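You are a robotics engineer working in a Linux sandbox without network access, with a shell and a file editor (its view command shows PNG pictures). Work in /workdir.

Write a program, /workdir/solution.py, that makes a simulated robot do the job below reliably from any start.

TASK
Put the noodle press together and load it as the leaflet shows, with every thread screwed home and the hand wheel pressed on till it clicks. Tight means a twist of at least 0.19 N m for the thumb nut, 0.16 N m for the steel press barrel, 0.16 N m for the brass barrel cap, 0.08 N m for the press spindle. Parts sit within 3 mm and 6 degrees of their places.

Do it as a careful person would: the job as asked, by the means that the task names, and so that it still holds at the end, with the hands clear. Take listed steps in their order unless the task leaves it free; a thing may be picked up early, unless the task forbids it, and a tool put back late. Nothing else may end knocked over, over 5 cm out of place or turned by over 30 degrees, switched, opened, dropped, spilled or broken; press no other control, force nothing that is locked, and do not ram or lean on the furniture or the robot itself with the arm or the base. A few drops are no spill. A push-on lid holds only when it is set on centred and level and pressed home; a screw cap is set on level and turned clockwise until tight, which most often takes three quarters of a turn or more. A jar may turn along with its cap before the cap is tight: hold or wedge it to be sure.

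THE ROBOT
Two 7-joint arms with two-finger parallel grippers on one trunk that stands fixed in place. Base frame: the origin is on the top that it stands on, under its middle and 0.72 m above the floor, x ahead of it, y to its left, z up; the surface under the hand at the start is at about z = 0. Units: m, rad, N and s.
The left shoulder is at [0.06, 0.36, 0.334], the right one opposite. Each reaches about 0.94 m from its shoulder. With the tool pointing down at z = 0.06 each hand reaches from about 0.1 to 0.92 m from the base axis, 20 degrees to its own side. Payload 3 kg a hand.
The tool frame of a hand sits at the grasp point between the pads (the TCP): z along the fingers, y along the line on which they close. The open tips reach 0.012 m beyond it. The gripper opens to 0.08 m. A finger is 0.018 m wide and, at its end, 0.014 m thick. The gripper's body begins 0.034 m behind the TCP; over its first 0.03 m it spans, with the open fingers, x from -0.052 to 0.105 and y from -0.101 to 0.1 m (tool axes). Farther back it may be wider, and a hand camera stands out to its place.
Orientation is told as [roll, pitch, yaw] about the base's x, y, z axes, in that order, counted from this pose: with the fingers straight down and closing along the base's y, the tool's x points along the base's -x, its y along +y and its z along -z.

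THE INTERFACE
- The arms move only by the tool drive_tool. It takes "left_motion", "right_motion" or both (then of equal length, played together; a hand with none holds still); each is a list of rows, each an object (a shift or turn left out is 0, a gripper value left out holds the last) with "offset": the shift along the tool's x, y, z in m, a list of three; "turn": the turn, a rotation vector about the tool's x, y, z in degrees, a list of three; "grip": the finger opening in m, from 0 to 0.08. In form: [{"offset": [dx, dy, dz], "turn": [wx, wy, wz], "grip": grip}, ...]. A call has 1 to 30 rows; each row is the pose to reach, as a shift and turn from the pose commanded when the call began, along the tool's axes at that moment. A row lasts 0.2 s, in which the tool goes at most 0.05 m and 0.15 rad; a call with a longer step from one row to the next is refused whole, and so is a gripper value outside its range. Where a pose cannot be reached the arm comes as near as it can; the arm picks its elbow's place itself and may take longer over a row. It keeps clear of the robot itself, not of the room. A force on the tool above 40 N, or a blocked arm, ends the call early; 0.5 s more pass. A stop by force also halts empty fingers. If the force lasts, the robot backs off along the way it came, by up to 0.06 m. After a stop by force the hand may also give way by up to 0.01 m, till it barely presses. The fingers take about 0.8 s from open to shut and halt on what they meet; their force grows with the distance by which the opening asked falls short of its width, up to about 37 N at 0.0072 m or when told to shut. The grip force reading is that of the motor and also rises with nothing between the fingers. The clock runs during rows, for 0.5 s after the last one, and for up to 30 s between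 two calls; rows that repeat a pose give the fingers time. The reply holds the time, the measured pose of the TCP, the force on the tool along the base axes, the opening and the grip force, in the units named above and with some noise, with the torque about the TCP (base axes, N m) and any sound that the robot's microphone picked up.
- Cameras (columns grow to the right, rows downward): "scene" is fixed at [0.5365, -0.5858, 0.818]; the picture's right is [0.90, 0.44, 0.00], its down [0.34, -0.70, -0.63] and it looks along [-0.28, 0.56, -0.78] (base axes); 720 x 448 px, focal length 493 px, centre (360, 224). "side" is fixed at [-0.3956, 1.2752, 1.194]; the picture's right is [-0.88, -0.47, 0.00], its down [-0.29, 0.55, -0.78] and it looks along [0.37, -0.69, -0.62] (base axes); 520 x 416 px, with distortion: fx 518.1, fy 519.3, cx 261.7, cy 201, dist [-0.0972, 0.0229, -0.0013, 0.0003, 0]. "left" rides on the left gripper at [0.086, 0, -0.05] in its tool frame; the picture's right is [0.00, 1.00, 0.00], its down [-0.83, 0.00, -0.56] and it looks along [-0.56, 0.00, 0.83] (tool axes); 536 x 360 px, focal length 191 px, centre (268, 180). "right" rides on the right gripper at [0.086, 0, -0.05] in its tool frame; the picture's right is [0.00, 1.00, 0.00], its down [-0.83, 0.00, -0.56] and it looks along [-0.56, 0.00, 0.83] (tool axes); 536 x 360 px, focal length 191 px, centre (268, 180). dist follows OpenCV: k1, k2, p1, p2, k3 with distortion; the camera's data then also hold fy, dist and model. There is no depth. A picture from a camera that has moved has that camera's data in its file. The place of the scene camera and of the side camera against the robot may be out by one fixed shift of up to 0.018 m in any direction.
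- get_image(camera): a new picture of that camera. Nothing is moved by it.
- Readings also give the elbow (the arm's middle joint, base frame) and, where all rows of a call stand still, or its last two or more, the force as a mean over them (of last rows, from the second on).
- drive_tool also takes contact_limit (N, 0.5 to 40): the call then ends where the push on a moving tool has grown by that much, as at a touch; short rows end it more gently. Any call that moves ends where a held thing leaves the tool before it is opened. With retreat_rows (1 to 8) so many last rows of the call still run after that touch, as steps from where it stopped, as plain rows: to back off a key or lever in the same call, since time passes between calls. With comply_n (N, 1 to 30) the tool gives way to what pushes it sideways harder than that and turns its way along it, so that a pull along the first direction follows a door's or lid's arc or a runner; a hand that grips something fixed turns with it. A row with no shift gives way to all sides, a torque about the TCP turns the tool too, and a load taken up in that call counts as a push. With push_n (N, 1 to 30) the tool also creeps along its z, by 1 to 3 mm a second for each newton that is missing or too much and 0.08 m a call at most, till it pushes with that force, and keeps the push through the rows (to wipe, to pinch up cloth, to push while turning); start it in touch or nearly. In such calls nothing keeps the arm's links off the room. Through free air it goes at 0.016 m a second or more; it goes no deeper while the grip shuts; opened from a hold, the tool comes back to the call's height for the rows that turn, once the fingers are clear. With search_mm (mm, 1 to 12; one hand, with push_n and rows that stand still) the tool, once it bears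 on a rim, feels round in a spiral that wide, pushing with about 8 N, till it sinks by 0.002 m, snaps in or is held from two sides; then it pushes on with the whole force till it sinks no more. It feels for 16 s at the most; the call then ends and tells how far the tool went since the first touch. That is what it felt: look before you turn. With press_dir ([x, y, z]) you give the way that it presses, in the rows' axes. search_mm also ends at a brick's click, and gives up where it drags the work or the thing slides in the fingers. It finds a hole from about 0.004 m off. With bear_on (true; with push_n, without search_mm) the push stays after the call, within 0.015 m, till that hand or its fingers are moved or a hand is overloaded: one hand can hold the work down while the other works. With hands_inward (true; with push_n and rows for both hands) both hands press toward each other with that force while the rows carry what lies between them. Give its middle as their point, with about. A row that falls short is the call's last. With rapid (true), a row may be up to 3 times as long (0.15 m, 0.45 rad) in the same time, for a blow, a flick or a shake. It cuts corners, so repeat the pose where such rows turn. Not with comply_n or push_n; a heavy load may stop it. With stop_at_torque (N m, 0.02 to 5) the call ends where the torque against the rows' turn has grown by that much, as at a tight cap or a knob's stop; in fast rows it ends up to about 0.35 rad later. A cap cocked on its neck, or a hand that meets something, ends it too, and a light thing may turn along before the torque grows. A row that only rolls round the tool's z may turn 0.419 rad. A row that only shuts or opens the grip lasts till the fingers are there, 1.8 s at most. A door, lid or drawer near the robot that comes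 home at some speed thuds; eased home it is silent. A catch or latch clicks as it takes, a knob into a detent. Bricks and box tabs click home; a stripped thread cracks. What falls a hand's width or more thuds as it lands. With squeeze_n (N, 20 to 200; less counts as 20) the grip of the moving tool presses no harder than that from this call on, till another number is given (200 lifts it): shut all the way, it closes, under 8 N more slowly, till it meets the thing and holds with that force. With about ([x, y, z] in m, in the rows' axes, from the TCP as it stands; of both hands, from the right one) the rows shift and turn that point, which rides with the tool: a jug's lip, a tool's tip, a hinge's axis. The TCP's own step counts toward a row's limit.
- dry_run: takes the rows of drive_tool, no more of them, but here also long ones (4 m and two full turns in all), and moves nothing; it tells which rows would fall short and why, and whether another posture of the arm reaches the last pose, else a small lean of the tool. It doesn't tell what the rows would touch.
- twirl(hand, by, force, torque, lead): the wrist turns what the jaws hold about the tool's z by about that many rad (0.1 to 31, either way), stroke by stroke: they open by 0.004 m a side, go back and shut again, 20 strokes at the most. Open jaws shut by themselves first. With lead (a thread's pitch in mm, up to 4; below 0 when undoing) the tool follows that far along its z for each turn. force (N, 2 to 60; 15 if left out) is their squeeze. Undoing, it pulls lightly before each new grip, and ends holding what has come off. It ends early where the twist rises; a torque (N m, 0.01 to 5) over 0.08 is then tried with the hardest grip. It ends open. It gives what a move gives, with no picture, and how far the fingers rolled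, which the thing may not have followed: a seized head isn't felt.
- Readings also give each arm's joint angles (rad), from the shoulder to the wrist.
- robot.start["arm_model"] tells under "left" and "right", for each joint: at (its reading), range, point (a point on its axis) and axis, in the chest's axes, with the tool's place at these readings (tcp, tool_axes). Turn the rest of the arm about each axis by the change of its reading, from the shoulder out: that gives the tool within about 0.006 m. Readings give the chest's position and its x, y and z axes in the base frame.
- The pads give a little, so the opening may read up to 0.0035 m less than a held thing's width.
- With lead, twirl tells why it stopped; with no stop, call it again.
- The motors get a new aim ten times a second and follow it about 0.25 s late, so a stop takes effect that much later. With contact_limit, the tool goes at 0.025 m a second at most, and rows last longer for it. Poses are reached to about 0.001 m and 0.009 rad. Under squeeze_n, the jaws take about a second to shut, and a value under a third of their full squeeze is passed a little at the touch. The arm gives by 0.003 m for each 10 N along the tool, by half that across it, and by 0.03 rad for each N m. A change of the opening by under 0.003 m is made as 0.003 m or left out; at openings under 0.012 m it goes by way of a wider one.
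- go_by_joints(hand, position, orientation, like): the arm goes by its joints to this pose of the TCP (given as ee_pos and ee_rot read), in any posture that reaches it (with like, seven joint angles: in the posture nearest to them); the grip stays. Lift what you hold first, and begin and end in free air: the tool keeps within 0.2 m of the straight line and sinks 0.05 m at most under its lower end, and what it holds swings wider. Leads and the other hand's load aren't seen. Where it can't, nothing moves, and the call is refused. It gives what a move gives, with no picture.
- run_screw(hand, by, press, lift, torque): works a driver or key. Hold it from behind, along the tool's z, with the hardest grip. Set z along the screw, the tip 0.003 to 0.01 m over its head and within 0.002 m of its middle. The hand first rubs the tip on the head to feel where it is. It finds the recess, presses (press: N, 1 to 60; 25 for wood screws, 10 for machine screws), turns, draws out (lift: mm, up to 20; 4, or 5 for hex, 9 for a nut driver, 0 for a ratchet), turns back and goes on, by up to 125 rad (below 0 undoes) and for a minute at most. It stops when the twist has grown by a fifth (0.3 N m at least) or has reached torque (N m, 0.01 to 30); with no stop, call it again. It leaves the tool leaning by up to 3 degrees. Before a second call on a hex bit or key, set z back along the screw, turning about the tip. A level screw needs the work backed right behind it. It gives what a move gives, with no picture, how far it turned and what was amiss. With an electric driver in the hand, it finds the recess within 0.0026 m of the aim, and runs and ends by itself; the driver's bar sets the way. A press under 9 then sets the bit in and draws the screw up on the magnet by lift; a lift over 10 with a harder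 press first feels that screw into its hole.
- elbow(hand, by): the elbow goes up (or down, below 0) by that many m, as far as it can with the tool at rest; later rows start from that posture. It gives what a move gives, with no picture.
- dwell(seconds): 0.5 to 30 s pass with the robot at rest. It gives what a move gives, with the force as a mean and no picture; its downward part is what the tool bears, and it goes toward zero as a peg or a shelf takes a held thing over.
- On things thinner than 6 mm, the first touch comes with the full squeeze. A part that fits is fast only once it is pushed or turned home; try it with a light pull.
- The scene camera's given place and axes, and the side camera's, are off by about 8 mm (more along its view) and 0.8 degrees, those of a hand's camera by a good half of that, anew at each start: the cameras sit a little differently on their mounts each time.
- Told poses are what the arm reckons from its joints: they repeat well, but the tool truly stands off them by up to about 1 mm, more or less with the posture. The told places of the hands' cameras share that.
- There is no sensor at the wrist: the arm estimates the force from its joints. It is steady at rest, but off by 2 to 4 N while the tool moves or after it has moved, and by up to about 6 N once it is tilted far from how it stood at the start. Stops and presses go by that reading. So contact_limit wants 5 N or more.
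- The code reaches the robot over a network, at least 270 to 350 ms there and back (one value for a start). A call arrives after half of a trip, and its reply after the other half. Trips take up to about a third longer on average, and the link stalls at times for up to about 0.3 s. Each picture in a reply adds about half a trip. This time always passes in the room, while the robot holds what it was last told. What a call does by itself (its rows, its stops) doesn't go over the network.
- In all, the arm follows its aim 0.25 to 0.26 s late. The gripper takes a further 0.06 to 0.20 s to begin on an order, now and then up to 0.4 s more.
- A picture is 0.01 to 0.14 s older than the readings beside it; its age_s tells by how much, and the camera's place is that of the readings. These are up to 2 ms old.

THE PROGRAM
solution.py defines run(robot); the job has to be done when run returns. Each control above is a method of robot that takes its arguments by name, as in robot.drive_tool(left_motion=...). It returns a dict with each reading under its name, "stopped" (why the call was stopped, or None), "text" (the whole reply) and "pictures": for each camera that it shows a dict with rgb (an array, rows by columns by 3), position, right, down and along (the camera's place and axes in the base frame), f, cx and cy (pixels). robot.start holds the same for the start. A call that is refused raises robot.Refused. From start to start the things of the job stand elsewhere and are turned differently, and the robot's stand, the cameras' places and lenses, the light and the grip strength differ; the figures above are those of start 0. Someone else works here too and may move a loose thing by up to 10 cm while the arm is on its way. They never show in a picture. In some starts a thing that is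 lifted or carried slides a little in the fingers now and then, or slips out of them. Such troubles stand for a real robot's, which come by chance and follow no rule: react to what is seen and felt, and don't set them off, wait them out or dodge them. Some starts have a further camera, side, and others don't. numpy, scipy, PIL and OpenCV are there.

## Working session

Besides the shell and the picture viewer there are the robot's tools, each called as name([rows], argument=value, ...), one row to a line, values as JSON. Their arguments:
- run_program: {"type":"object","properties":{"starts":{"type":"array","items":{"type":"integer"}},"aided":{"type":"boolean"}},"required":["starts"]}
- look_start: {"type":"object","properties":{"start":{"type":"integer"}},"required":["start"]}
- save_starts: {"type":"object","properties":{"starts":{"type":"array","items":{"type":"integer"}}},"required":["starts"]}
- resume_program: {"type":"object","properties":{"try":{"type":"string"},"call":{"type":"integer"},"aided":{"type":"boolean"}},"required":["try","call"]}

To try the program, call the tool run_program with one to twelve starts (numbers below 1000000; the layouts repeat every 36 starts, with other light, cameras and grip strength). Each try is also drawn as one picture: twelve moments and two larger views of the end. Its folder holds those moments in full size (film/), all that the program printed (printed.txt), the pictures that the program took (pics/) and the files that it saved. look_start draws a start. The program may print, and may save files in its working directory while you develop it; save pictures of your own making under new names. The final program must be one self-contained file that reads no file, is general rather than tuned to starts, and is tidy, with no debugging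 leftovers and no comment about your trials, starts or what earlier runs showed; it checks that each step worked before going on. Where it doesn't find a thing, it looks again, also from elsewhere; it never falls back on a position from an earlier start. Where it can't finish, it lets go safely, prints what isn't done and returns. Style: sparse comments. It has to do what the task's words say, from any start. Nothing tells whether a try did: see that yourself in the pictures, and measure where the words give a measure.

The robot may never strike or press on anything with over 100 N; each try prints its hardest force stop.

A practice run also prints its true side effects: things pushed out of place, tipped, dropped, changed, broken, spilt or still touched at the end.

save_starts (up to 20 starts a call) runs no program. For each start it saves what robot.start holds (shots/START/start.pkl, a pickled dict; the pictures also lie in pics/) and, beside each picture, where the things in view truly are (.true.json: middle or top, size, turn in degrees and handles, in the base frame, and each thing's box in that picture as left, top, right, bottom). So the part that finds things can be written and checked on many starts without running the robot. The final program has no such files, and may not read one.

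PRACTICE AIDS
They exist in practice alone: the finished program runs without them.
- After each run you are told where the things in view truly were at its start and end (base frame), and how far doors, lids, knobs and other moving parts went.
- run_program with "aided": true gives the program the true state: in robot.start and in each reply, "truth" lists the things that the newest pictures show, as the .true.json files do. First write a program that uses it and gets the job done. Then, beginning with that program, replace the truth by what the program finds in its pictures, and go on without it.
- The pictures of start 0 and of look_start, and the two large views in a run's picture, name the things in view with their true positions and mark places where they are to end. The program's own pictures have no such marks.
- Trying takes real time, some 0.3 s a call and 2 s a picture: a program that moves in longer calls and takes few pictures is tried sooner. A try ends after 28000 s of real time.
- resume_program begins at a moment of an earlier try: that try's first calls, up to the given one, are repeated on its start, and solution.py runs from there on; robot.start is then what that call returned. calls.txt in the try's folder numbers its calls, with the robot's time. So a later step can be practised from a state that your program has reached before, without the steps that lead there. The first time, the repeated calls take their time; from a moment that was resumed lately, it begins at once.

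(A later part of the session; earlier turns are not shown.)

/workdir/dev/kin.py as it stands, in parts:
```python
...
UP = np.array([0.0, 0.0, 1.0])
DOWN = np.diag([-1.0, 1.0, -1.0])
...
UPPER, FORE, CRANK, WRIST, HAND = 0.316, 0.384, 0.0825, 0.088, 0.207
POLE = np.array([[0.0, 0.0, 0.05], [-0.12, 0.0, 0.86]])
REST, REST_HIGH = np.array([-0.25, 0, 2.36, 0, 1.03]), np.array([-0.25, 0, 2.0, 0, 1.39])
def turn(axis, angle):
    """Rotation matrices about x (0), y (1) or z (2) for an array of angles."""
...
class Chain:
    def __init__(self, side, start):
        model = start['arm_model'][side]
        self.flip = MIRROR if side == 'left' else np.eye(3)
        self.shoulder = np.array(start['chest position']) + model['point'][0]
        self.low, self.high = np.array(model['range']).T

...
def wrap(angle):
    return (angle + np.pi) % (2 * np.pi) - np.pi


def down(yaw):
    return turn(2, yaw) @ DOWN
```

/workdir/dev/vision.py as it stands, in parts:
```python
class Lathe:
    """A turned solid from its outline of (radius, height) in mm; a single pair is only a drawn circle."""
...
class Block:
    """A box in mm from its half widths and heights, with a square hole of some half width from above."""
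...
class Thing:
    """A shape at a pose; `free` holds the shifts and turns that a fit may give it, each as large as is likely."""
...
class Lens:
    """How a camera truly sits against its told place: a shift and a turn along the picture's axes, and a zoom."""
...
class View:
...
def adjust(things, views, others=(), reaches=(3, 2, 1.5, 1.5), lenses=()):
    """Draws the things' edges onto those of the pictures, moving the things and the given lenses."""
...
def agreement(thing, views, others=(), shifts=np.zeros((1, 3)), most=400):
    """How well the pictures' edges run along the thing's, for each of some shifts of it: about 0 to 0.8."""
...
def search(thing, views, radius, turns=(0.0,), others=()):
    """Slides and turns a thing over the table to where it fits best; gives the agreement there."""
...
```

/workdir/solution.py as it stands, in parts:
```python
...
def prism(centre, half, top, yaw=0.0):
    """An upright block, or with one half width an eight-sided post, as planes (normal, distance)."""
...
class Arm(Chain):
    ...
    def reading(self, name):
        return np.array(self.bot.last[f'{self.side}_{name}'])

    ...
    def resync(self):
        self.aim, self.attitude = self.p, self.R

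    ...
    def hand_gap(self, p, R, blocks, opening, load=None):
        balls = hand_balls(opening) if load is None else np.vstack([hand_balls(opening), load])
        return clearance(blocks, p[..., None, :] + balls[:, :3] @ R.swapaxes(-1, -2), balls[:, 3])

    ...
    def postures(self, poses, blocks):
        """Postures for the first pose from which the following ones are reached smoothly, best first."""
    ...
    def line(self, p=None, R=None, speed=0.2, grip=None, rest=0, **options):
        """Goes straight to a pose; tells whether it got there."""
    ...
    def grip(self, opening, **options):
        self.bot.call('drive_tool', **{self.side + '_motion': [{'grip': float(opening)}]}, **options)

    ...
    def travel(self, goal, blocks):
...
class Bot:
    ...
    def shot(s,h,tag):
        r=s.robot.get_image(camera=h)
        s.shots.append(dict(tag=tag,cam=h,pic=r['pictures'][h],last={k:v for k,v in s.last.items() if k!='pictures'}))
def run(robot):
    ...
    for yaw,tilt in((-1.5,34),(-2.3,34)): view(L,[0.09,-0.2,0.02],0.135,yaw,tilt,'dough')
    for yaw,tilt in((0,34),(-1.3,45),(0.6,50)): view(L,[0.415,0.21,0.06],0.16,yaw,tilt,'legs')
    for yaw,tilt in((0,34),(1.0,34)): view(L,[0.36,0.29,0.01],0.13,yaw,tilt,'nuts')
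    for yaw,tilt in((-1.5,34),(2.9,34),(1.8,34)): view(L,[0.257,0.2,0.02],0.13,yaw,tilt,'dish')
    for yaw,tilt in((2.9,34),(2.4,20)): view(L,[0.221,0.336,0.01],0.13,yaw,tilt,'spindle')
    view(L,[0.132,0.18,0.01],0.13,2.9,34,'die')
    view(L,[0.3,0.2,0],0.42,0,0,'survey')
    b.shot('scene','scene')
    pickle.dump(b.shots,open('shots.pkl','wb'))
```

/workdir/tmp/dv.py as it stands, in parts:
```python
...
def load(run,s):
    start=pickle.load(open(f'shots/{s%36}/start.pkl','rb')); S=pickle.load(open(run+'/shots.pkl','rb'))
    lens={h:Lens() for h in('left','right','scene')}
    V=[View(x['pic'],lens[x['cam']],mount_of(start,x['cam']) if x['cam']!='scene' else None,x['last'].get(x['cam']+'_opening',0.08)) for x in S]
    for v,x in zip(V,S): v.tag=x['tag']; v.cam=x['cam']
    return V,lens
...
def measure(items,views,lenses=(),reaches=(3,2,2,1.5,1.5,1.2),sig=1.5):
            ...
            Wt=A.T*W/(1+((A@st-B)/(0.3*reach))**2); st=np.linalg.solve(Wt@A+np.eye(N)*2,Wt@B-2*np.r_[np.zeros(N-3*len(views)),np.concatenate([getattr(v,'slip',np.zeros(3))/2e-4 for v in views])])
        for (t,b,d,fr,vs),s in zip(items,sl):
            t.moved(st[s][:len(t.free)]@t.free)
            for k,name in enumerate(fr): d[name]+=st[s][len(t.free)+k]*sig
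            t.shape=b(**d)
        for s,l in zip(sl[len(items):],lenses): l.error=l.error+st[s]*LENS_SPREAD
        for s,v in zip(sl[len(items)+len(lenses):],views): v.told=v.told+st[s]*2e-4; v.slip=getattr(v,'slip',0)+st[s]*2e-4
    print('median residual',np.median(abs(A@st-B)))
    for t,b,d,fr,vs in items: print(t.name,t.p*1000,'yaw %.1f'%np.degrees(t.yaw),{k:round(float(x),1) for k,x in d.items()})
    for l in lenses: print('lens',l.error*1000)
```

View /workdir/tmp/a.png

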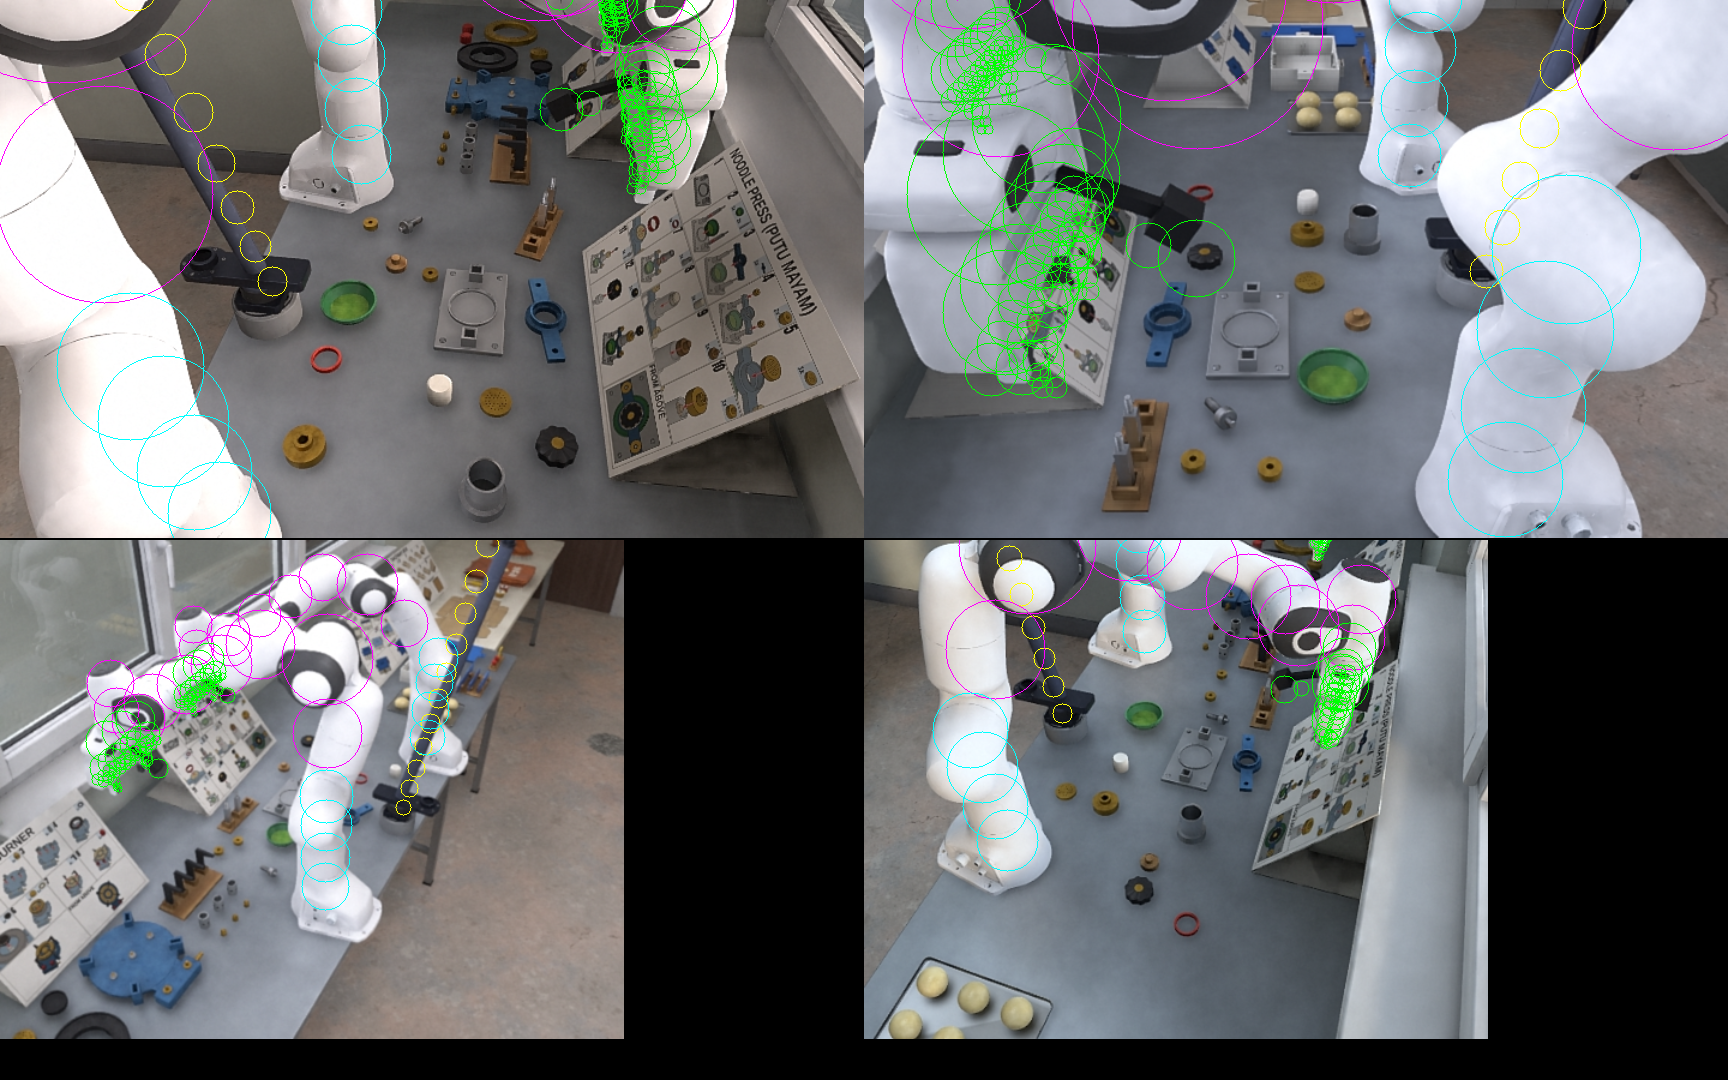

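```bash
cd /workdir; sed -i 's/POLE = np.array(\[\[0.0, 0.0, 0.05\], \[-0.12, 0.0, 0.86\]\])/POLE = np.array([[-0.015, 0.0, 0.06], [-0.17, 0.0, 0.86]])/' dev/kin.py
cat > dev/shapes.py <<'E'
SPAN = 0.068
SHAPES = {
    'base': [Block((83, 50.5), 0, 10), Lathe((34.3, 10), (38.2, 10), (38.2, 13.2), (34.3, 13.2)),
             *(Block((11.3, 11.3), 10, 30, at=(x, 0), hole=7.3) for x in (-68, 68))],
    'rack': [Block((75, 24), 0, 5), *(Block((13.8, 13.8), 5, 22, at=(x, 0), hole=9.1) for x in (-50, 0, 50))],
    'dish': [Lathe((0, 0), (33, 0), (44, 16), (44, 22), (41, 22), (41, 16.3), (30.6, 4.3), (0, 4.3))],
    'leg': [Block((7, 7), 0, 63), Lathe((0, 63), (4, 63), (4, 85.5), (0, 85.5))],
    'bridge': [Lathe((18, 0), (32, 0), (32, 9), (25.5, 9), (25.5, 19.5), (22.7, 19.5), (22.7, 9), (18, 9)),
               *(Block((27, 13), 0, 9, at=(x, 0)) for x in (-56, 56)), *(Lathe((4.4, 9), at=(x, 0)) for x in (-68, 68))],
    'nut': [Lathe((3.8, 2.5), (13, 2.5), (13, 15), (3.8, 15), smooth=(0,))],
    'die': [Lathe((0, 0), (22, 0), (22, 7.5), (0, 7.5))],
    'ring': [Lathe((18.6, 0), (22, 0), (22, 7.5), (18.6, 7.5))],
    'barrel': [Lathe((18.5, 0), (29, 0), (29, 17.3), (22.6, 17.3), (22.6, 64), (19.9, 64), (18.5, 62.2), smooth=(0,))],
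    'dough': [Lathe((0, 0), (16.9, 0), (16.9, 32.5), (0, 32.5))],
    'piston': [Lathe((0, 0), (18, 0), (18, 11.2), (7.9, 11.2), (7.9, 21.8), (0, 21.8))],
    'cap': [Lathe((6.3, 0), (27, 0), (27, 15.6), (11.9, 15.6), (11.9, 26), (7.1, 26), (6.3, 24.4), smooth=(0,))],
    'spindle': [Lathe((0, 0), (5.7, 0), (5.7, 36.3), (12.1, 36.3), (12.1, 47.8), (3.6, 47.8), (3.6, 59), (0, 59))],
    'wheel': [Lathe((0, 0), (26.3, 0), (26.3, 14.5), (8.2, 17), (0, 17))],
}
E
cat > dev/x3.py <<'E'

import pickle, time, os
np.set_printoptions(precision=1,suppress=True,linewidth=170)
def extra(r):
    return [l for l in r['text'].split('\n') if not l.startswith(('left_','right_','t:','chest','left joints','right joints'))]
def cloud(t):
    return t.at(np.vstack([s.creases[0] for s in t.shape]))
def blocks_of(t):
    out=[]
    for s in t.shape:
        P=t.at(s.creases[0]); a=t.yaw+np.arange(8)*np.pi/4; n=np.stack([np.cos(a),np.sin(a),0*a],1)
        out.append(np.vstack([np.c_[n,(P@n.T).max(0)],[0,0,1,P[:,2].max()]]))
    return out
GRIP={'dish':(.0275,.003),'leg':(.057,.014),'bridge':(.0145,.064),'nut':(.0145,.026),'die':(.0145,.044),'ring':(.0145,.044),'barrel':(.052,.045),'dough':(.031,.034),'piston':(.0245,.016),'cap':(.0145,.054),'wheel':(.0145,.053)}
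class Bot:
    def __init__(s,robot,state=None):
        s.robot=robot; s.last=robot.start; s.arms={h:Arm(s,h) for h in('left','right')}; s.shots=[]; s.n=0
        s.lens={h:Lens() for h in s.arms}
        s.lens['right'].error=np.array([8.51,.09,.33,10.94,6.39,-8.09,-4.5])/1000; s.lens['left'].error=np.array([.52,3.12,8.63,-.37,-.58,3.92,-4.7])/1000
        st=pickle.load(open('/workdir/shots/0/start.pkl','rb')); s.mount={}
        for h in s.arms:
            pic=st['pictures'][h]; R=Rotation.from_euler('xyz',st[h+'_ee_rot']).as_matrix()@DOWN
            s.mount[h]=R.T@(pic['position']-st[h+'_ee_pos']), R.T@Rotation.from_matrix(np.stack([pic[k] for k in('right','down','along')],1)).as_matrix()
        T=lambda n,x,y,z=0,yaw=0: Thing(n,[x,y,z],turn(2,np.radians(yaw)))
        s.th={'base':T('base',.316,.0503,0,90),'rack':T('rack',.416,.185,0,-91),'leg':T('leg',.417,.235,.005,-91),'leg2':T('leg',.416,.185,.005,-91),'dish':T('dish',.257,.207),'bridge':T('bridge',.131,.044,0,65),'die':T('die',.132,.192),'ring':T('ring',.177,-.137),'dough':T('dough',.09,-.206),'piston':T('piston',.411,-.071),'nut':T('nut',.377,.338),'nut2':T('nut',.353,.281),'barrel':T('barrel',.35,-.34),'cap':T('cap',.285,-.158),'wheel':T('wheel',.41,-.235),'spindle':Thing('spindle',[.250,.3315,.0052],turn(2,np.radians(168))@turn(1,np.radians(80)))}
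        lf=prism(np.array([0.63,0.027]),(0.13,0.22),0.245)
        s.room=[np.vstack([lf,[-0.74,0,0.67,-0.74*0.495]]),prism(np.array([0.63,0.75]),(0.14,0.3),0.245),prism(np.array([0.357,0.5]),(0.03,0.1),0.09),prism(np.array([-0.03,0]),(0.082,0.03),0.1),prism(np.array([-0.01,0]),0.045,0.055),np.array([[-1,0,0,-0.73]])]
        s.active=None; s.placed=[]
        if state:
            d=pickle.load(open(state,'rb'))
            for k,(p,R) in d['th'].items(): s.th[k].p,s.th[k].R=p,R
            s.active=s.arms.get(d['active']); s.placed=d['placed']; s.n=d['n']
    def save(s,tag):
        pickle.dump(dict(th={k:(t.p,t.R) for k,t in s.th.items()},active=s.active and s.active.side,placed=s.placed,n=s.n),open(f'state_{tag}.pkl','wb')); print('== saved',tag,'call',s.n,'t',s.last['t'])
        pickle.dump(s.shots,open('shots.pkl','wb'))
    def twin(s,a): return s.arms['left' if a.side=='right' else 'right']
    def call(s,name,**k):
        try: r=getattr(s.robot,name)(**k)
        except s.robot.Refused as e:
            s.n+=1; print('   refused',name,np.array(k.get('position',0))*1000,np.round(k.get('like',0),2).tolist(),e); raise
        s.n+=1; s.last=r
        if extra(r) or r['stopped']: print('   ',name,r['stopped'],extra(r))
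        return r
    def look(s,a,tag):
        pic=s.robot.get_image(camera=a.side)['pictures'][a.side]; s.n+=1
        s.shots.append(dict(tag=tag,cam=a.side,pic=pic,last={k:v for k,v in s.last.items() if k!='pictures'}))
        return View(pic,s.lens[a.side],s.mount[a.side],a.opening)
    def blocks(s,skip=()):
        return s.room+[b for k,t in s.th.items() if k not in skip for b in blocks_of(t)]
    def use(s,a):
        o=s.twin(a)
        if s.active is not a:
            sg=1 if o.side=='left' else -1
            Q,c=o.postures([(np.array([0.25,0.68*sg,0.35]),down(0.6*sg))],s.blocks()); print('park',o.travel(Q[0],s.blocks()+[FLOOR]))
        s.active=a
    def rank(s,a,options,blocks,opening):
        out=[]
        for poses,extra in options:
            gap=min(a.hand_gap(p,R,blocks,opening) for p,R in poses)
            if gap<0.002: continue
            Q,c=a.postures(poses,blocks)
            if len(Q):
                c=c+0.25*abs(Q-a.q).max(1)*(a is s.active); out.append((c.min()+extra+3*max(0,1-gap/0.02)**2,poses,Q[c.argmin()]))
        return sorted(out,key=lambda x:x[0])
    def grasp(s,t,yaw):
        h,w=GRIP[t.name]; R=down(yaw); p=t.p+h*UP
        if t.name=='dish': p=p+R[:,1]*0.0425*s.rim
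        return p,R
    def pick(s,key,a,opening=None,**close):
        t=s.th[key]; s.use(a); h,w=GRIP[t.name]; op=opening or min(0.08,w+0.02); s.rim=1
        yaws={'leg':t.yaw+np.arange(4)*np.pi/2,'bridge':t.yaw+np.arange(2)*np.pi}.get(t.name,np.arange(24)*np.pi/12)
        opts=[([(p+0.05*UP,R),(p,R)],0) for p,R in(s.grasp(t,y) for y in yaws)]
        for cost,poses,q in s.rank(a,opts,s.blocks([key]),op)[:6]:
            if a.travel(q,s.blocks()+[FLOOR]): break
        else: raise RuntimeError('no way to '+key)
        a.line(grip=op,rest=3); v=s.look(a,'pre '+key); p0=t.p.copy(); R=poses[0][1]; yaw0=t.yaw
        sc=search(t,[v],0.004,others=[x for x in s.th.values() if x is not t and np.linalg.norm(x.p-t.p)<0.1])
        R=turn(2,t.yaw-yaw0)@R; p=poses[1][0]+t.p-p0
        print('pick',key,a.side,'cost %.1f score %.2f'%(cost,sc),t.p*1000,'yaw %.0f'%np.degrees(np.arctan2(-R[1,0],-R[0,0])))
        a.line(p+0.02*UP,R); a.line(p,R,contact_limit=10,rest=1)
        a.grip(**(close or dict(opening=0.0,squeeze_n=200)))
        print('   gripped %.1f force'%(a.opening*1000),a.reading('gripper_force'),a.force,(a.p-p)*1000)
        a.hp,a.hR=a.R.T@(t.p-a.p),a.R.T@t.R; a.hp[1]=a.hp[1] if t.name=='dish' else 0
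        c=(cloud(t)-a.p)@a.R; a.load=np.c_[c[::max(1,len(c)//40)],np.full(len(c[::max(1,len(c)//40)]),0.001)]
        a.line(a.aim+(0.045 if t.name=='leg' else 0.035)*UP,speed=0.1)
    def hover(s,key,a,goal,turns,above,others=(),refs=('base',)):
        t=s.th[key]; opts=[]
        for y in turns:
            R=down(y); p=goal-R@a.hp; opts.append(([(p+above*UP,R),(p,R)],0))
        for cost,poses,q in s.rank(a,opts,s.blocks([key,'base']+s.placed),a.opening+0.01)[:6]:
            if a.travel(q,s.blocks([key])+[FLOOR]): break
        else: raise RuntimeError('no way with '+key)
        a.line(rest=2); v=s.look(a,'hold '+key)
        t.p,t.R=v.p+v.R@a.hp,v.R@a.hR; x,y,z=v.R.T; O=np.zeros(3)
        t.free=np.array([np.r_[x*.002,O],np.r_[y*.0005,O],np.r_[z*.0003,O],np.r_[O,y*.005]]+[np.r_[O,z*.02]]*(t.name=='bridge'))
        oc=[s.th[k] for k in s.placed]; adjust([t],[v],oc)
        hp,hR=v.R.T@(t.p-v.p),v.R.T@t.R
        print('   held: score %.2f'%agreement(t,[v],oc)[0],'shift',(hp-a.hp)*1000,'turn',Rotation.from_matrix(hR@a.hR.T).as_rotvec(degrees=True),'opening %.1f'%(a.opening*1000),'yaw %.0f'%np.degrees(np.arctan2(-v.R[1,0],-v.R[0,0])))
        a.hp,a.hR=hp,hR
        for k in refs:
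            r=s.th[k]; c=Thing(r.name,r.p,r.R); adjust([c],[v],[t]+[x for x in oc if x is not r]); print('   ref',k,'score %.2f'%agreement(c,[v],[t]+[x for x in oc if x is not r])[0],(c.p-r.p)*1000,'%.1f'%np.degrees(c.yaw-r.yaw))
        return poses[0][1]
    def lower(s,a,goal,R,start,limit=7):
        p=goal-R@a.hp; a.line(p+start*UP,R,speed=0.06,rest=2); f0=a.force
        ok=a.line(p-0.002*UP,R,contact_limit=limit,rest=2); s.report(a,goal,'lowered %s'%ok,f0)
    def report(s,a,goal,tag,f0=0):
        print('   ',tag,'part at',(a.p+a.R@a.hp-[*goal[:2],0])*1000,'force',a.force-f0,'torque',np.round(a.reading('torque'),2).tolist(),'open %.1f'%(a.opening*1000),'t',s.last['t'])
    def release(s,key,a,z=None,wider=0.012,rise=0.045,zfree=True):
        t=s.th[key]; t.p,t.R=a.p+a.R@a.hp,a.R@a.hR
        if z is not None: t.p[2]=z
        a.grip(min(0.08,a.opening+wider)); a.load=np.zeros((0,4)); a.line(a.aim+rise*UP,speed=0.12,rest=2)
        s.check(key,a)
    def check(s,key,a):
        t=s.th[key]; v=s.look(a,'after '+key); oc=[s.th[k] for k in s.placed if k!=key]
        t.R=turn(2,t.yaw); t.free=np.vstack([ON_TABLE*[[.1],[.1],[.1]],[0,0,.005,0,0,0]]); sh=np.arange(-12,6,.5)[:,None]*UP/1000
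        t.p=t.p+sh[agreement(t,[v],oc,sh).argmax()]; adjust([t],[v],oc)
        print('   after: score %.2f'%agreement(t,[v],oc)[0],(t.p-s.th['base'].p)*1000,'yaw %.1f'%np.degrees(t.yaw))
        if key not in s.placed: s.placed.append(key)
FLOOR=np.array([[0,0,1,0.0]])
ALL=np.arange(24)*np.pi/12
E
cat > dev/x3run.py <<'E'
def run(robot):
    b=Bot(robot); L,Rr=b.arms['left'],b.arms['right']; B=b.th['base']
    b.pick('dish',L); g=B.at([0,0,.010]); R=b.hover('dish',L,g,[y for y in ALL if abs(np.sin(y))>0.6],0.035); b.lower(L,g,R,0.008); b.release('dish',L); b.save('dish')
    for k,x in(('leg2',-SPAN),('leg',SPAN)):
        b.pick(k,L); g=B.at([x,0,.010]); R=b.hover(k,L,g,B.yaw+np.arange(4)*np.pi/2,0.045); b.lower(L,g,R,0.024); b.release(k,L); b.save(k)
    b.pick('bridge',L); g=B.at([0,0,.073]); R=b.hover('bridge',L,g,B.yaw+np.arange(2)*np.pi,0.045,refs=('base','leg','leg2'))
    t=b.th['bridge']; R=turn(2,wrap(2*(B.yaw-np.arctan2((R@L.hR)[1,0],(R@L.hR)[0,0])))/2)@R
    b.lower(L,g,R,0.027); b.release('bridge',L); b.save('bridge')
    k='nut2'; b.pick(k,L); g=B.at([SPAN,0,.082]); R=b.hover(k,L,g,ALL,0.04,refs=('base','bridge','leg')); b.lower(L,g,R,0.018,5)
    for i in range(3):
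        b.call('twirl',hand='left',by=6.3,force=20,torque=0.25,lead=1.25); b.report(L,g,'twirl')
    L.resync(); b.release(k,L); b.save(k)
E
cat dev/{kin,motion,vision,shapes,x3,x3run}.py > solution.py; python3 -c "import solution"
```

```text
(no output)
```

run_program(starts=[0])

```text
start 0: the program ran to its end; ended at 238 s after 97 calls; force stops 0; side effects: none; picture: runs/007_start0/film.png
truly, at the start (base frame, m): press leg middle [0.416, 0.234, 0.048], turned -91.0 degrees; press leg middle [0.415, 0.184, 0.048], turned -91.0 degrees; green catch dish middle [0.257, 0.207, 0.011], turned 97.0 degrees; blue press bridge middle [0.131, 0.044, 0.01], turned 65.0 degrees; pierced brass die middle [0.132, 0.192, 0.004], turned -177.0 degrees; red seal ring middle [0.177, -0.137, 0.004], turned 112.0 degrees; rice dough plug middle [0.09, -0.206, 0.017], turned -176.0 degrees; wooden piston middle [0.411, -0.071, 0.011], turned 120.0 degrees; thumb nut middle [0.377, 0.338, 0.008], turned -34.0 degrees; thumb nut middle [0.353, 0.281, 0.008], turned -72.0 degrees; steel press barrel middle [0.35, -0.34, 0.032], turned -34.0 degrees; brass barrel cap middle [0.285, -0.158, 0.013], turned 107.0 degrees; press spindle middle [0.221, 0.336, 0.011], turned -13.0 degrees; black hand wheel middle [0.41, -0.235, 0.009], turned -149.0 degrees; leaflet middle [0.61, 0.027, 0.121], turned -87.0 degrees; pan support middle [0.357, 0.463, 0.048], turned 0.0 degrees
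truly, at the end (base frame, m): press leg middle [0.315, 0.118, 0.053], turned -93.0 degrees; press leg middle [0.315, -0.018, 0.053], turned -90.0 degrees; green catch dish middle [0.257, 0.207, 0.011], turned 97.0 degrees; blue press bridge middle [0.315, 0.051, 0.084], turned 90.0 degrees; pierced brass die middle [0.132, 0.192, 0.004], turned -177.0 degrees; red seal ring middle [0.177, -0.137, 0.004], turned 112.0 degrees; rice dough plug middle [0.09, -0.206, 0.017], turned -176.0 degrees; wooden piston middle [0.411, -0.071, 0.011], turned 120.0 degrees; thumb nut middle [0.377, 0.338, 0.008], turned -34.0 degrees; thumb nut middle [0.315, 0.118, 0.095], turned -62.0 degrees; steel press barrel middle [0.35, -0.34, 0.032], turned -34.0 degrees; brass barrel cap middle [0.285, -0.158, 0.013], turned 107.0 degrees; press spindle middle [0.221, 0.336, 0.011], turned -13.0 degrees; black hand wheel middle [0.41, -0.235, 0.009], turned -149.0 degrees; leg rack middle [0.415, 0.184, 0.011], turned -91.0 degrees; leaflet middle [0.61, 0.027, 0.121], turned -87.0 degrees
 [-1.5 -2.3 -2.3] torque [0.02, 0.01, 0.14] open 13.9 t 85.8
   after: score 0.27 [ 0.1 66.1 10. ] yaw -90.3
== saved leg call 54 t 88.7
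pick bridge left cost 2.5 score 0.63 [131.  44.   0.] yaw -115
   gripped 63.5 force 37.2 [ 0.2 -1.   1.7] [-0.3  0.3  0. ]
   held: score 0.47 shift [-1.3  0.7 -0.2] turn [-0.  -0.4 -0.1] opening 63.5 yaw -90
   ref base score 0.55 [0.5 0.8 0. ] 0.2
   ref leg score 0.00 [0. 0. 0.] 0.0
   ref leg2 score 0.16 [-0.1 -2.9  0. ] -2.6
    drive_tool stopped in row 2 (left hand): the force on the tool changed by as much as was asked; the commanded pose now lies on the row's line, as far along as the tool got ["stopped in row 2 (left hand): the force on the tool changed by as much as was asked; the commanded pose now lies on the row's line, as far along as the tool got"]
    lowered False part at [ 0.3 -0.6 74.4] force [-0.5  0.3  2. ] torque [0.08, 0.12, 0.2] open 63.5 t 111.3
   after: score 0.55 [-0.3  1.2 74.5] yaw 90.0
== saved bridge call 73 t 114.2
    drive_tool None ["left hand out of reach, approached as far as the arm can: row 4 (row 4: the arm would meet the robot's body; short by 0.012 m and 0.0 rad)"]
pick nut2 left cost 2.2 score 0.70 [353.9 282.1   0. ] yaw 30
   gripped 25.8 force 36.7 [-0.6  0.   0.8] [-0.2  0.2  0.2]
   held: score 0.55 shift [ 0.3  0.5 -0.1] turn [ 0. -0. -0.] opening 25.8 yaw 45
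   ref base score 0.45 [-0.1  0.3  0. ] 0.0
   ref bridge score 0.55 [0.1 0.1 0. ] -0.1
   ref leg score 0.27 [-0.   1.8  0. ] 2.4
    drive_tool stopped in row 1 (left hand): the force on the tool changed by as much as was asked; the commanded pose now lies on the row's line, as far along as the tool got ["stopped in row 1 (left hand): the force on the tool changed by as much as was asked; the commanded pose now lies on the row's line, as far along as the tool got"]
    lowered False part at [ 0.1  0.  91.3] force [ 0.3 -0.9  1.8] torque [0.07, 0.03, 0.19] open 25.8 t 155.8
    twirl None ['fingers rolled: 6.301', 'strokes: 3']
    twirl part at [ 0.8  0.  89.8] force [ 0.5 -0.1  0.5] torque [0.04, 0.23, 0.19] open 40.9 t 175.4
    twirl None ['fingers rolled: 6.301', 'strokes: 4']
    twirl part at [-0.5 -0.4 88. ] force [ 0.2 -0.3  0.3] torque [0.16, 0.07, 0.09] open 40.9 t 204.9
    twirl None ['fingers rolled: 6.301', 'strokes: 4']
    twirl part at [ 0.2 -0.3 86.3] force [-0.7  0.   0.4] torque [-0.09, 0.04, 0.05] open 40.9 t 234.1
   after: score 0.65 [-0.5 68.5 87.5] yaw -168.1
== saved nut2 call 97 t 236.9
```

```bash
cd /workdir; d=$(ls -d runs/* | tail -1); echo $d; head -40 $d/printed.txt | cut -c1-300
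```

```text
runs/007_start0
park True
pick dish left cost 2.0 score 0.71 [257.4 207.6   0. ] yaw -120
    drive_tool None ['left hand out of reach, approached as far as the arm can: row 1 (row 1: joint 4 at its end (1 is at the shoulder); short by 0.024 m and 0.0 rad)']
    drive_tool None ['left hand out of reach, approached as far as the arm can: row 1 (row 1: joint 4 at its end (1 is at the shoulder); short by 0.02 m and 0.0 rad)']
   gripped 0.0 force 28.2 [-0.9  0.6  1.2] [-0.6 -0.3 42.7]
   held: score -0.00 shift [ 1.1 -0.2  0. ] turn [-0.  0.  0.] opening 0.0 yaw -105
   ref base score 0.55 [0.7 0.5 0. ] -0.1
    lowered True part at [-0.2  0.3  7.9] force [ 0.5 -0.3  1.4] torque [0.05, 0.1, 0.22] open 0.0 t 39.6
   after: score 0.27 [-1.5  0.9 -3.1] yaw 14.9
== saved dish call 21 t 42.5
pick leg2 left cost 1.0 score 0.37 [416.  184.6   5. ] yaw -93
   gripped 13.9 force 37.2 [ 0.2 -0.2  1.3] [-0.1 -0.1  0.4]
   held: score 0.50 shift [-1.6  0.6  0.2] turn [-0.  -0.1  0. ] opening 13.9 yaw -90
   ref base score 0.47 [-0.6  0.6  0. ] 0.7
    lowered True part at [ 0.  -0.4  9.8] force [ 0.9 -1.3  2.3] torque [0.09, 0.28, 0.23] open 13.9 t 62.8
   after: score 0.32 [ -0.4 -69.1   8.8] yaw -90.3
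== saved leg2 call 37 t 66.1
pick leg left cost 0.4 score 0.39 [416.8 233.1   5. ] yaw -90
   gripped 13.9 force 37.3 [ 0.1 -0.5  2.1] [-0.1  0.5 -0. ]
   held: score 0.53 shift [-1.   0.6 -0.2] turn [-0.   0.1  0. ] opening 13.9 yaw -90
   ref base score 0.47 [0.3 1.4 0. ] 0.1
    drive_tool stopped in row 2 (left hand): the force on the tool changed by as much as was asked; the commanded pose now lies on the row's line, as far along as the tool got ["stopped in row 2 (left hand): the force on the tool changed by as much as was asked; the commanded pose now lies on the ro
    lowered False part at [ 0.6 -1.9 12.6] force [-1.5 -2.3 -2.3] torque [0.02, 0.01, 0.14] open 13.9 t 85.8
   after: score 0.27 [ 0.1 66.1 10. ] yaw -90.3
== saved leg call 54 t 88.7
pick bridge left cost 2.5 score 0.63 [131.  44.   0.] yaw -115
   gripped 63.5 force 37.2 [ 0.2 -1.   1.7] [-0.3  0.3  0. ]
   held: score 0.47 shift [-1.3  0.7 -0.2] turn [-0.  -0.4 -0.1] opening 63.5 yaw -90
   ref base score 0.55 [0.5 0.8 0. ] 0.2
   ref leg score 0.00 [0. 0. 0.] 0.0
   ref leg2 score 0.16 [-0.1 -2.9  0. ] -2.6
    drive_tool stopped in row 2 (left hand): the force on the tool changed by as much as was asked; the commanded pose now lies on the row's line, as far along as the tool got ["stopped in row 2 (left hand): the force on the tool changed by as much as was asked; the commanded pose now lies on the ro
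    lowered False part at [ 0.3 -0.6 74.4] force [-0.5  0.3  2. ] torque [0.08, 0.12, 0.2] open 63.5 t 111.3
   after: score 0.55 [-0.3  1.2 74.5] yaw 90.0
== saved bridge call 73 t 114.2
    drive_tool None ["left hand out of reach, approached as far as the arm can: row 4 (row 4: the arm would meet the robot's body; short by 0.012 m and 0.0 rad)"]
pick nut2 left cost 2.2 score 0.70 [353.9 282.1   0. ] yaw 30
   gripped 25.8 force 36.7 [-0.6  0.   0.8] [-0.2  0.2  0.2]
   held: score 0.55 shift [ 0.3  0.5 -0.1] turn [ 0. -0. -0.] opening 25.8 yaw 45
   ref base score 0.45 [-0.1  0.3  0. ] 0.0
```

```bash
cd /workdir && ls -la . dev tmp runs && wc -l dev/*.py
```

```text
.:
total 76
drwxr-xr-x  8 agent agent  4096 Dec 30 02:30 .
drwxr-xr-x 22 root  root   4096 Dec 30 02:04 ..
drwxr-xr-x  2 agent agent  4096 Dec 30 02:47 dev
drwxr-xr-x  2 agent agent  4096 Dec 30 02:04 pics
drwxr-xr-x  7 agent agent  4096 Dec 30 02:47 runs
drwxr-xr-x 38 agent agent  4096 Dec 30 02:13 shots
-rw-r--r--  1 agent agent 39930 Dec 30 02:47 solution.py
drwxr-xr-x  3 agent agent  4096 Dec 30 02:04 start0
drwxr-xr-x  2 agent agent  4096 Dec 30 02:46 tmp

dev:
total 68
drwxr-xr-x 2 agent agent  4096 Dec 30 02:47 .
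drwxr-xr-x 8 agent agent  4096 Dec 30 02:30 ..
-rw-r--r-- 1 agent agent  3204 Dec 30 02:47 kin.py
-rw-r--r-- 1 agent agent 11286 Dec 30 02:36 motion.py
-rw-r--r-- 1 agent agent  1516 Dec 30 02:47 shapes.py
-rw-r--r-- 1 agent agent 14382 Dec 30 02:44 vision.py
-rw-r--r-- 1 agent agent  2939 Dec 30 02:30 x1.py
-rw-r--r-- 1 agent agent  3296 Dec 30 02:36 x2.py
-rw-r--r-- 1 agent agent  8528 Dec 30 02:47 x3.py
-rw-r--r-- 1 agent agent  1014 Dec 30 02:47 x3run.py

runs:
total 28
drwxr-xr-x 7 agent agent 4096 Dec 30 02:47 .
drwxr-xr-x 8 agent agent 4096 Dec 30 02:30 ..
drwxr-xr-x 3 agent agent 4096 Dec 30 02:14 003_start4
drwxr-xr-x 4 agent agent 4096 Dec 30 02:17 004_start0
drwxr-xr-x 4 agent agent 4096 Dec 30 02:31 005_start5
drwxr-xr-x 4 agent agent 4096 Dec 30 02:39 006_start0
drwxr-xr-x 4 agent agent 4096 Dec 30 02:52 007_start0

tmp:
total 11236
drwxr-xr-x 2 agent agent    4096 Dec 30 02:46 .
drwxr-xr-x 8 agent agent    4096 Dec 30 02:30 ..
-rw-r--r-- 1 agent agent   85907 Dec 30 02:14 T.pkl
-rw-r--r-- 1 agent agent 1824644 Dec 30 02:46 a.png
-rw-r--r-- 1 agent agent    4075 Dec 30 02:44 dv.py
-rw-r--r-- 1 agent agent  131677 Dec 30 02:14 lay.png
-rw-r--r-- 1 agent agent     947 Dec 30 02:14 lay.py
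-rw-r--r-- 1 agent agent 1236622 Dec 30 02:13 leaf0.png
-rw-r--r-- 1 agent agent     403 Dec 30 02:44 lens0.pkl
-rw-r--r-- 1 agent agent 2632006 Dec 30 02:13 m0.png
-rw-r--r-- 1 agent agent 2696777 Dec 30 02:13 m1.png
-rw-r--r-- 1 agent agent    1389 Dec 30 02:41 m1.py
-rw-r--r-- 1 agent agent 2821211 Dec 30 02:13 m2.png
-rw-r--r-- 1 agent agent    2672 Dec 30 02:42 m2.py
-rw-r--r-- 1 agent agent    3243 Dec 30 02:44 m3.py
-rw-r--r-- 1 agent agent    2074 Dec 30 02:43 m4.py
-rw-r--r-- 1 agent agent     654 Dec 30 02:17 mont.py
-rw-r--r-- 1 agent agent    1495 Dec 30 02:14 plot.py
-rw-r--r-- 1 agent agent     580 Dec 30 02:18 t1.py
-rw-r--r-- 1 agent agent     569 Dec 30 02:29 t2.py
-rw-r--r-- 1 agent agent    1251 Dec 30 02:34 t3.py
-rw-r--r-- 1 agent agent     967 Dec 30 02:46 t5.py
-rw-r--r-- 1 agent agent     506 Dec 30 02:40 v.py
   75 dev/kin.py
  228 dev/motion.py
   19 dev/shapes.py
  277 dev/vision.py
   43 dev/x1.py
   50 dev/x2.py
  120 dev/x3.py
   12 dev/x3run.py
  824 total
```

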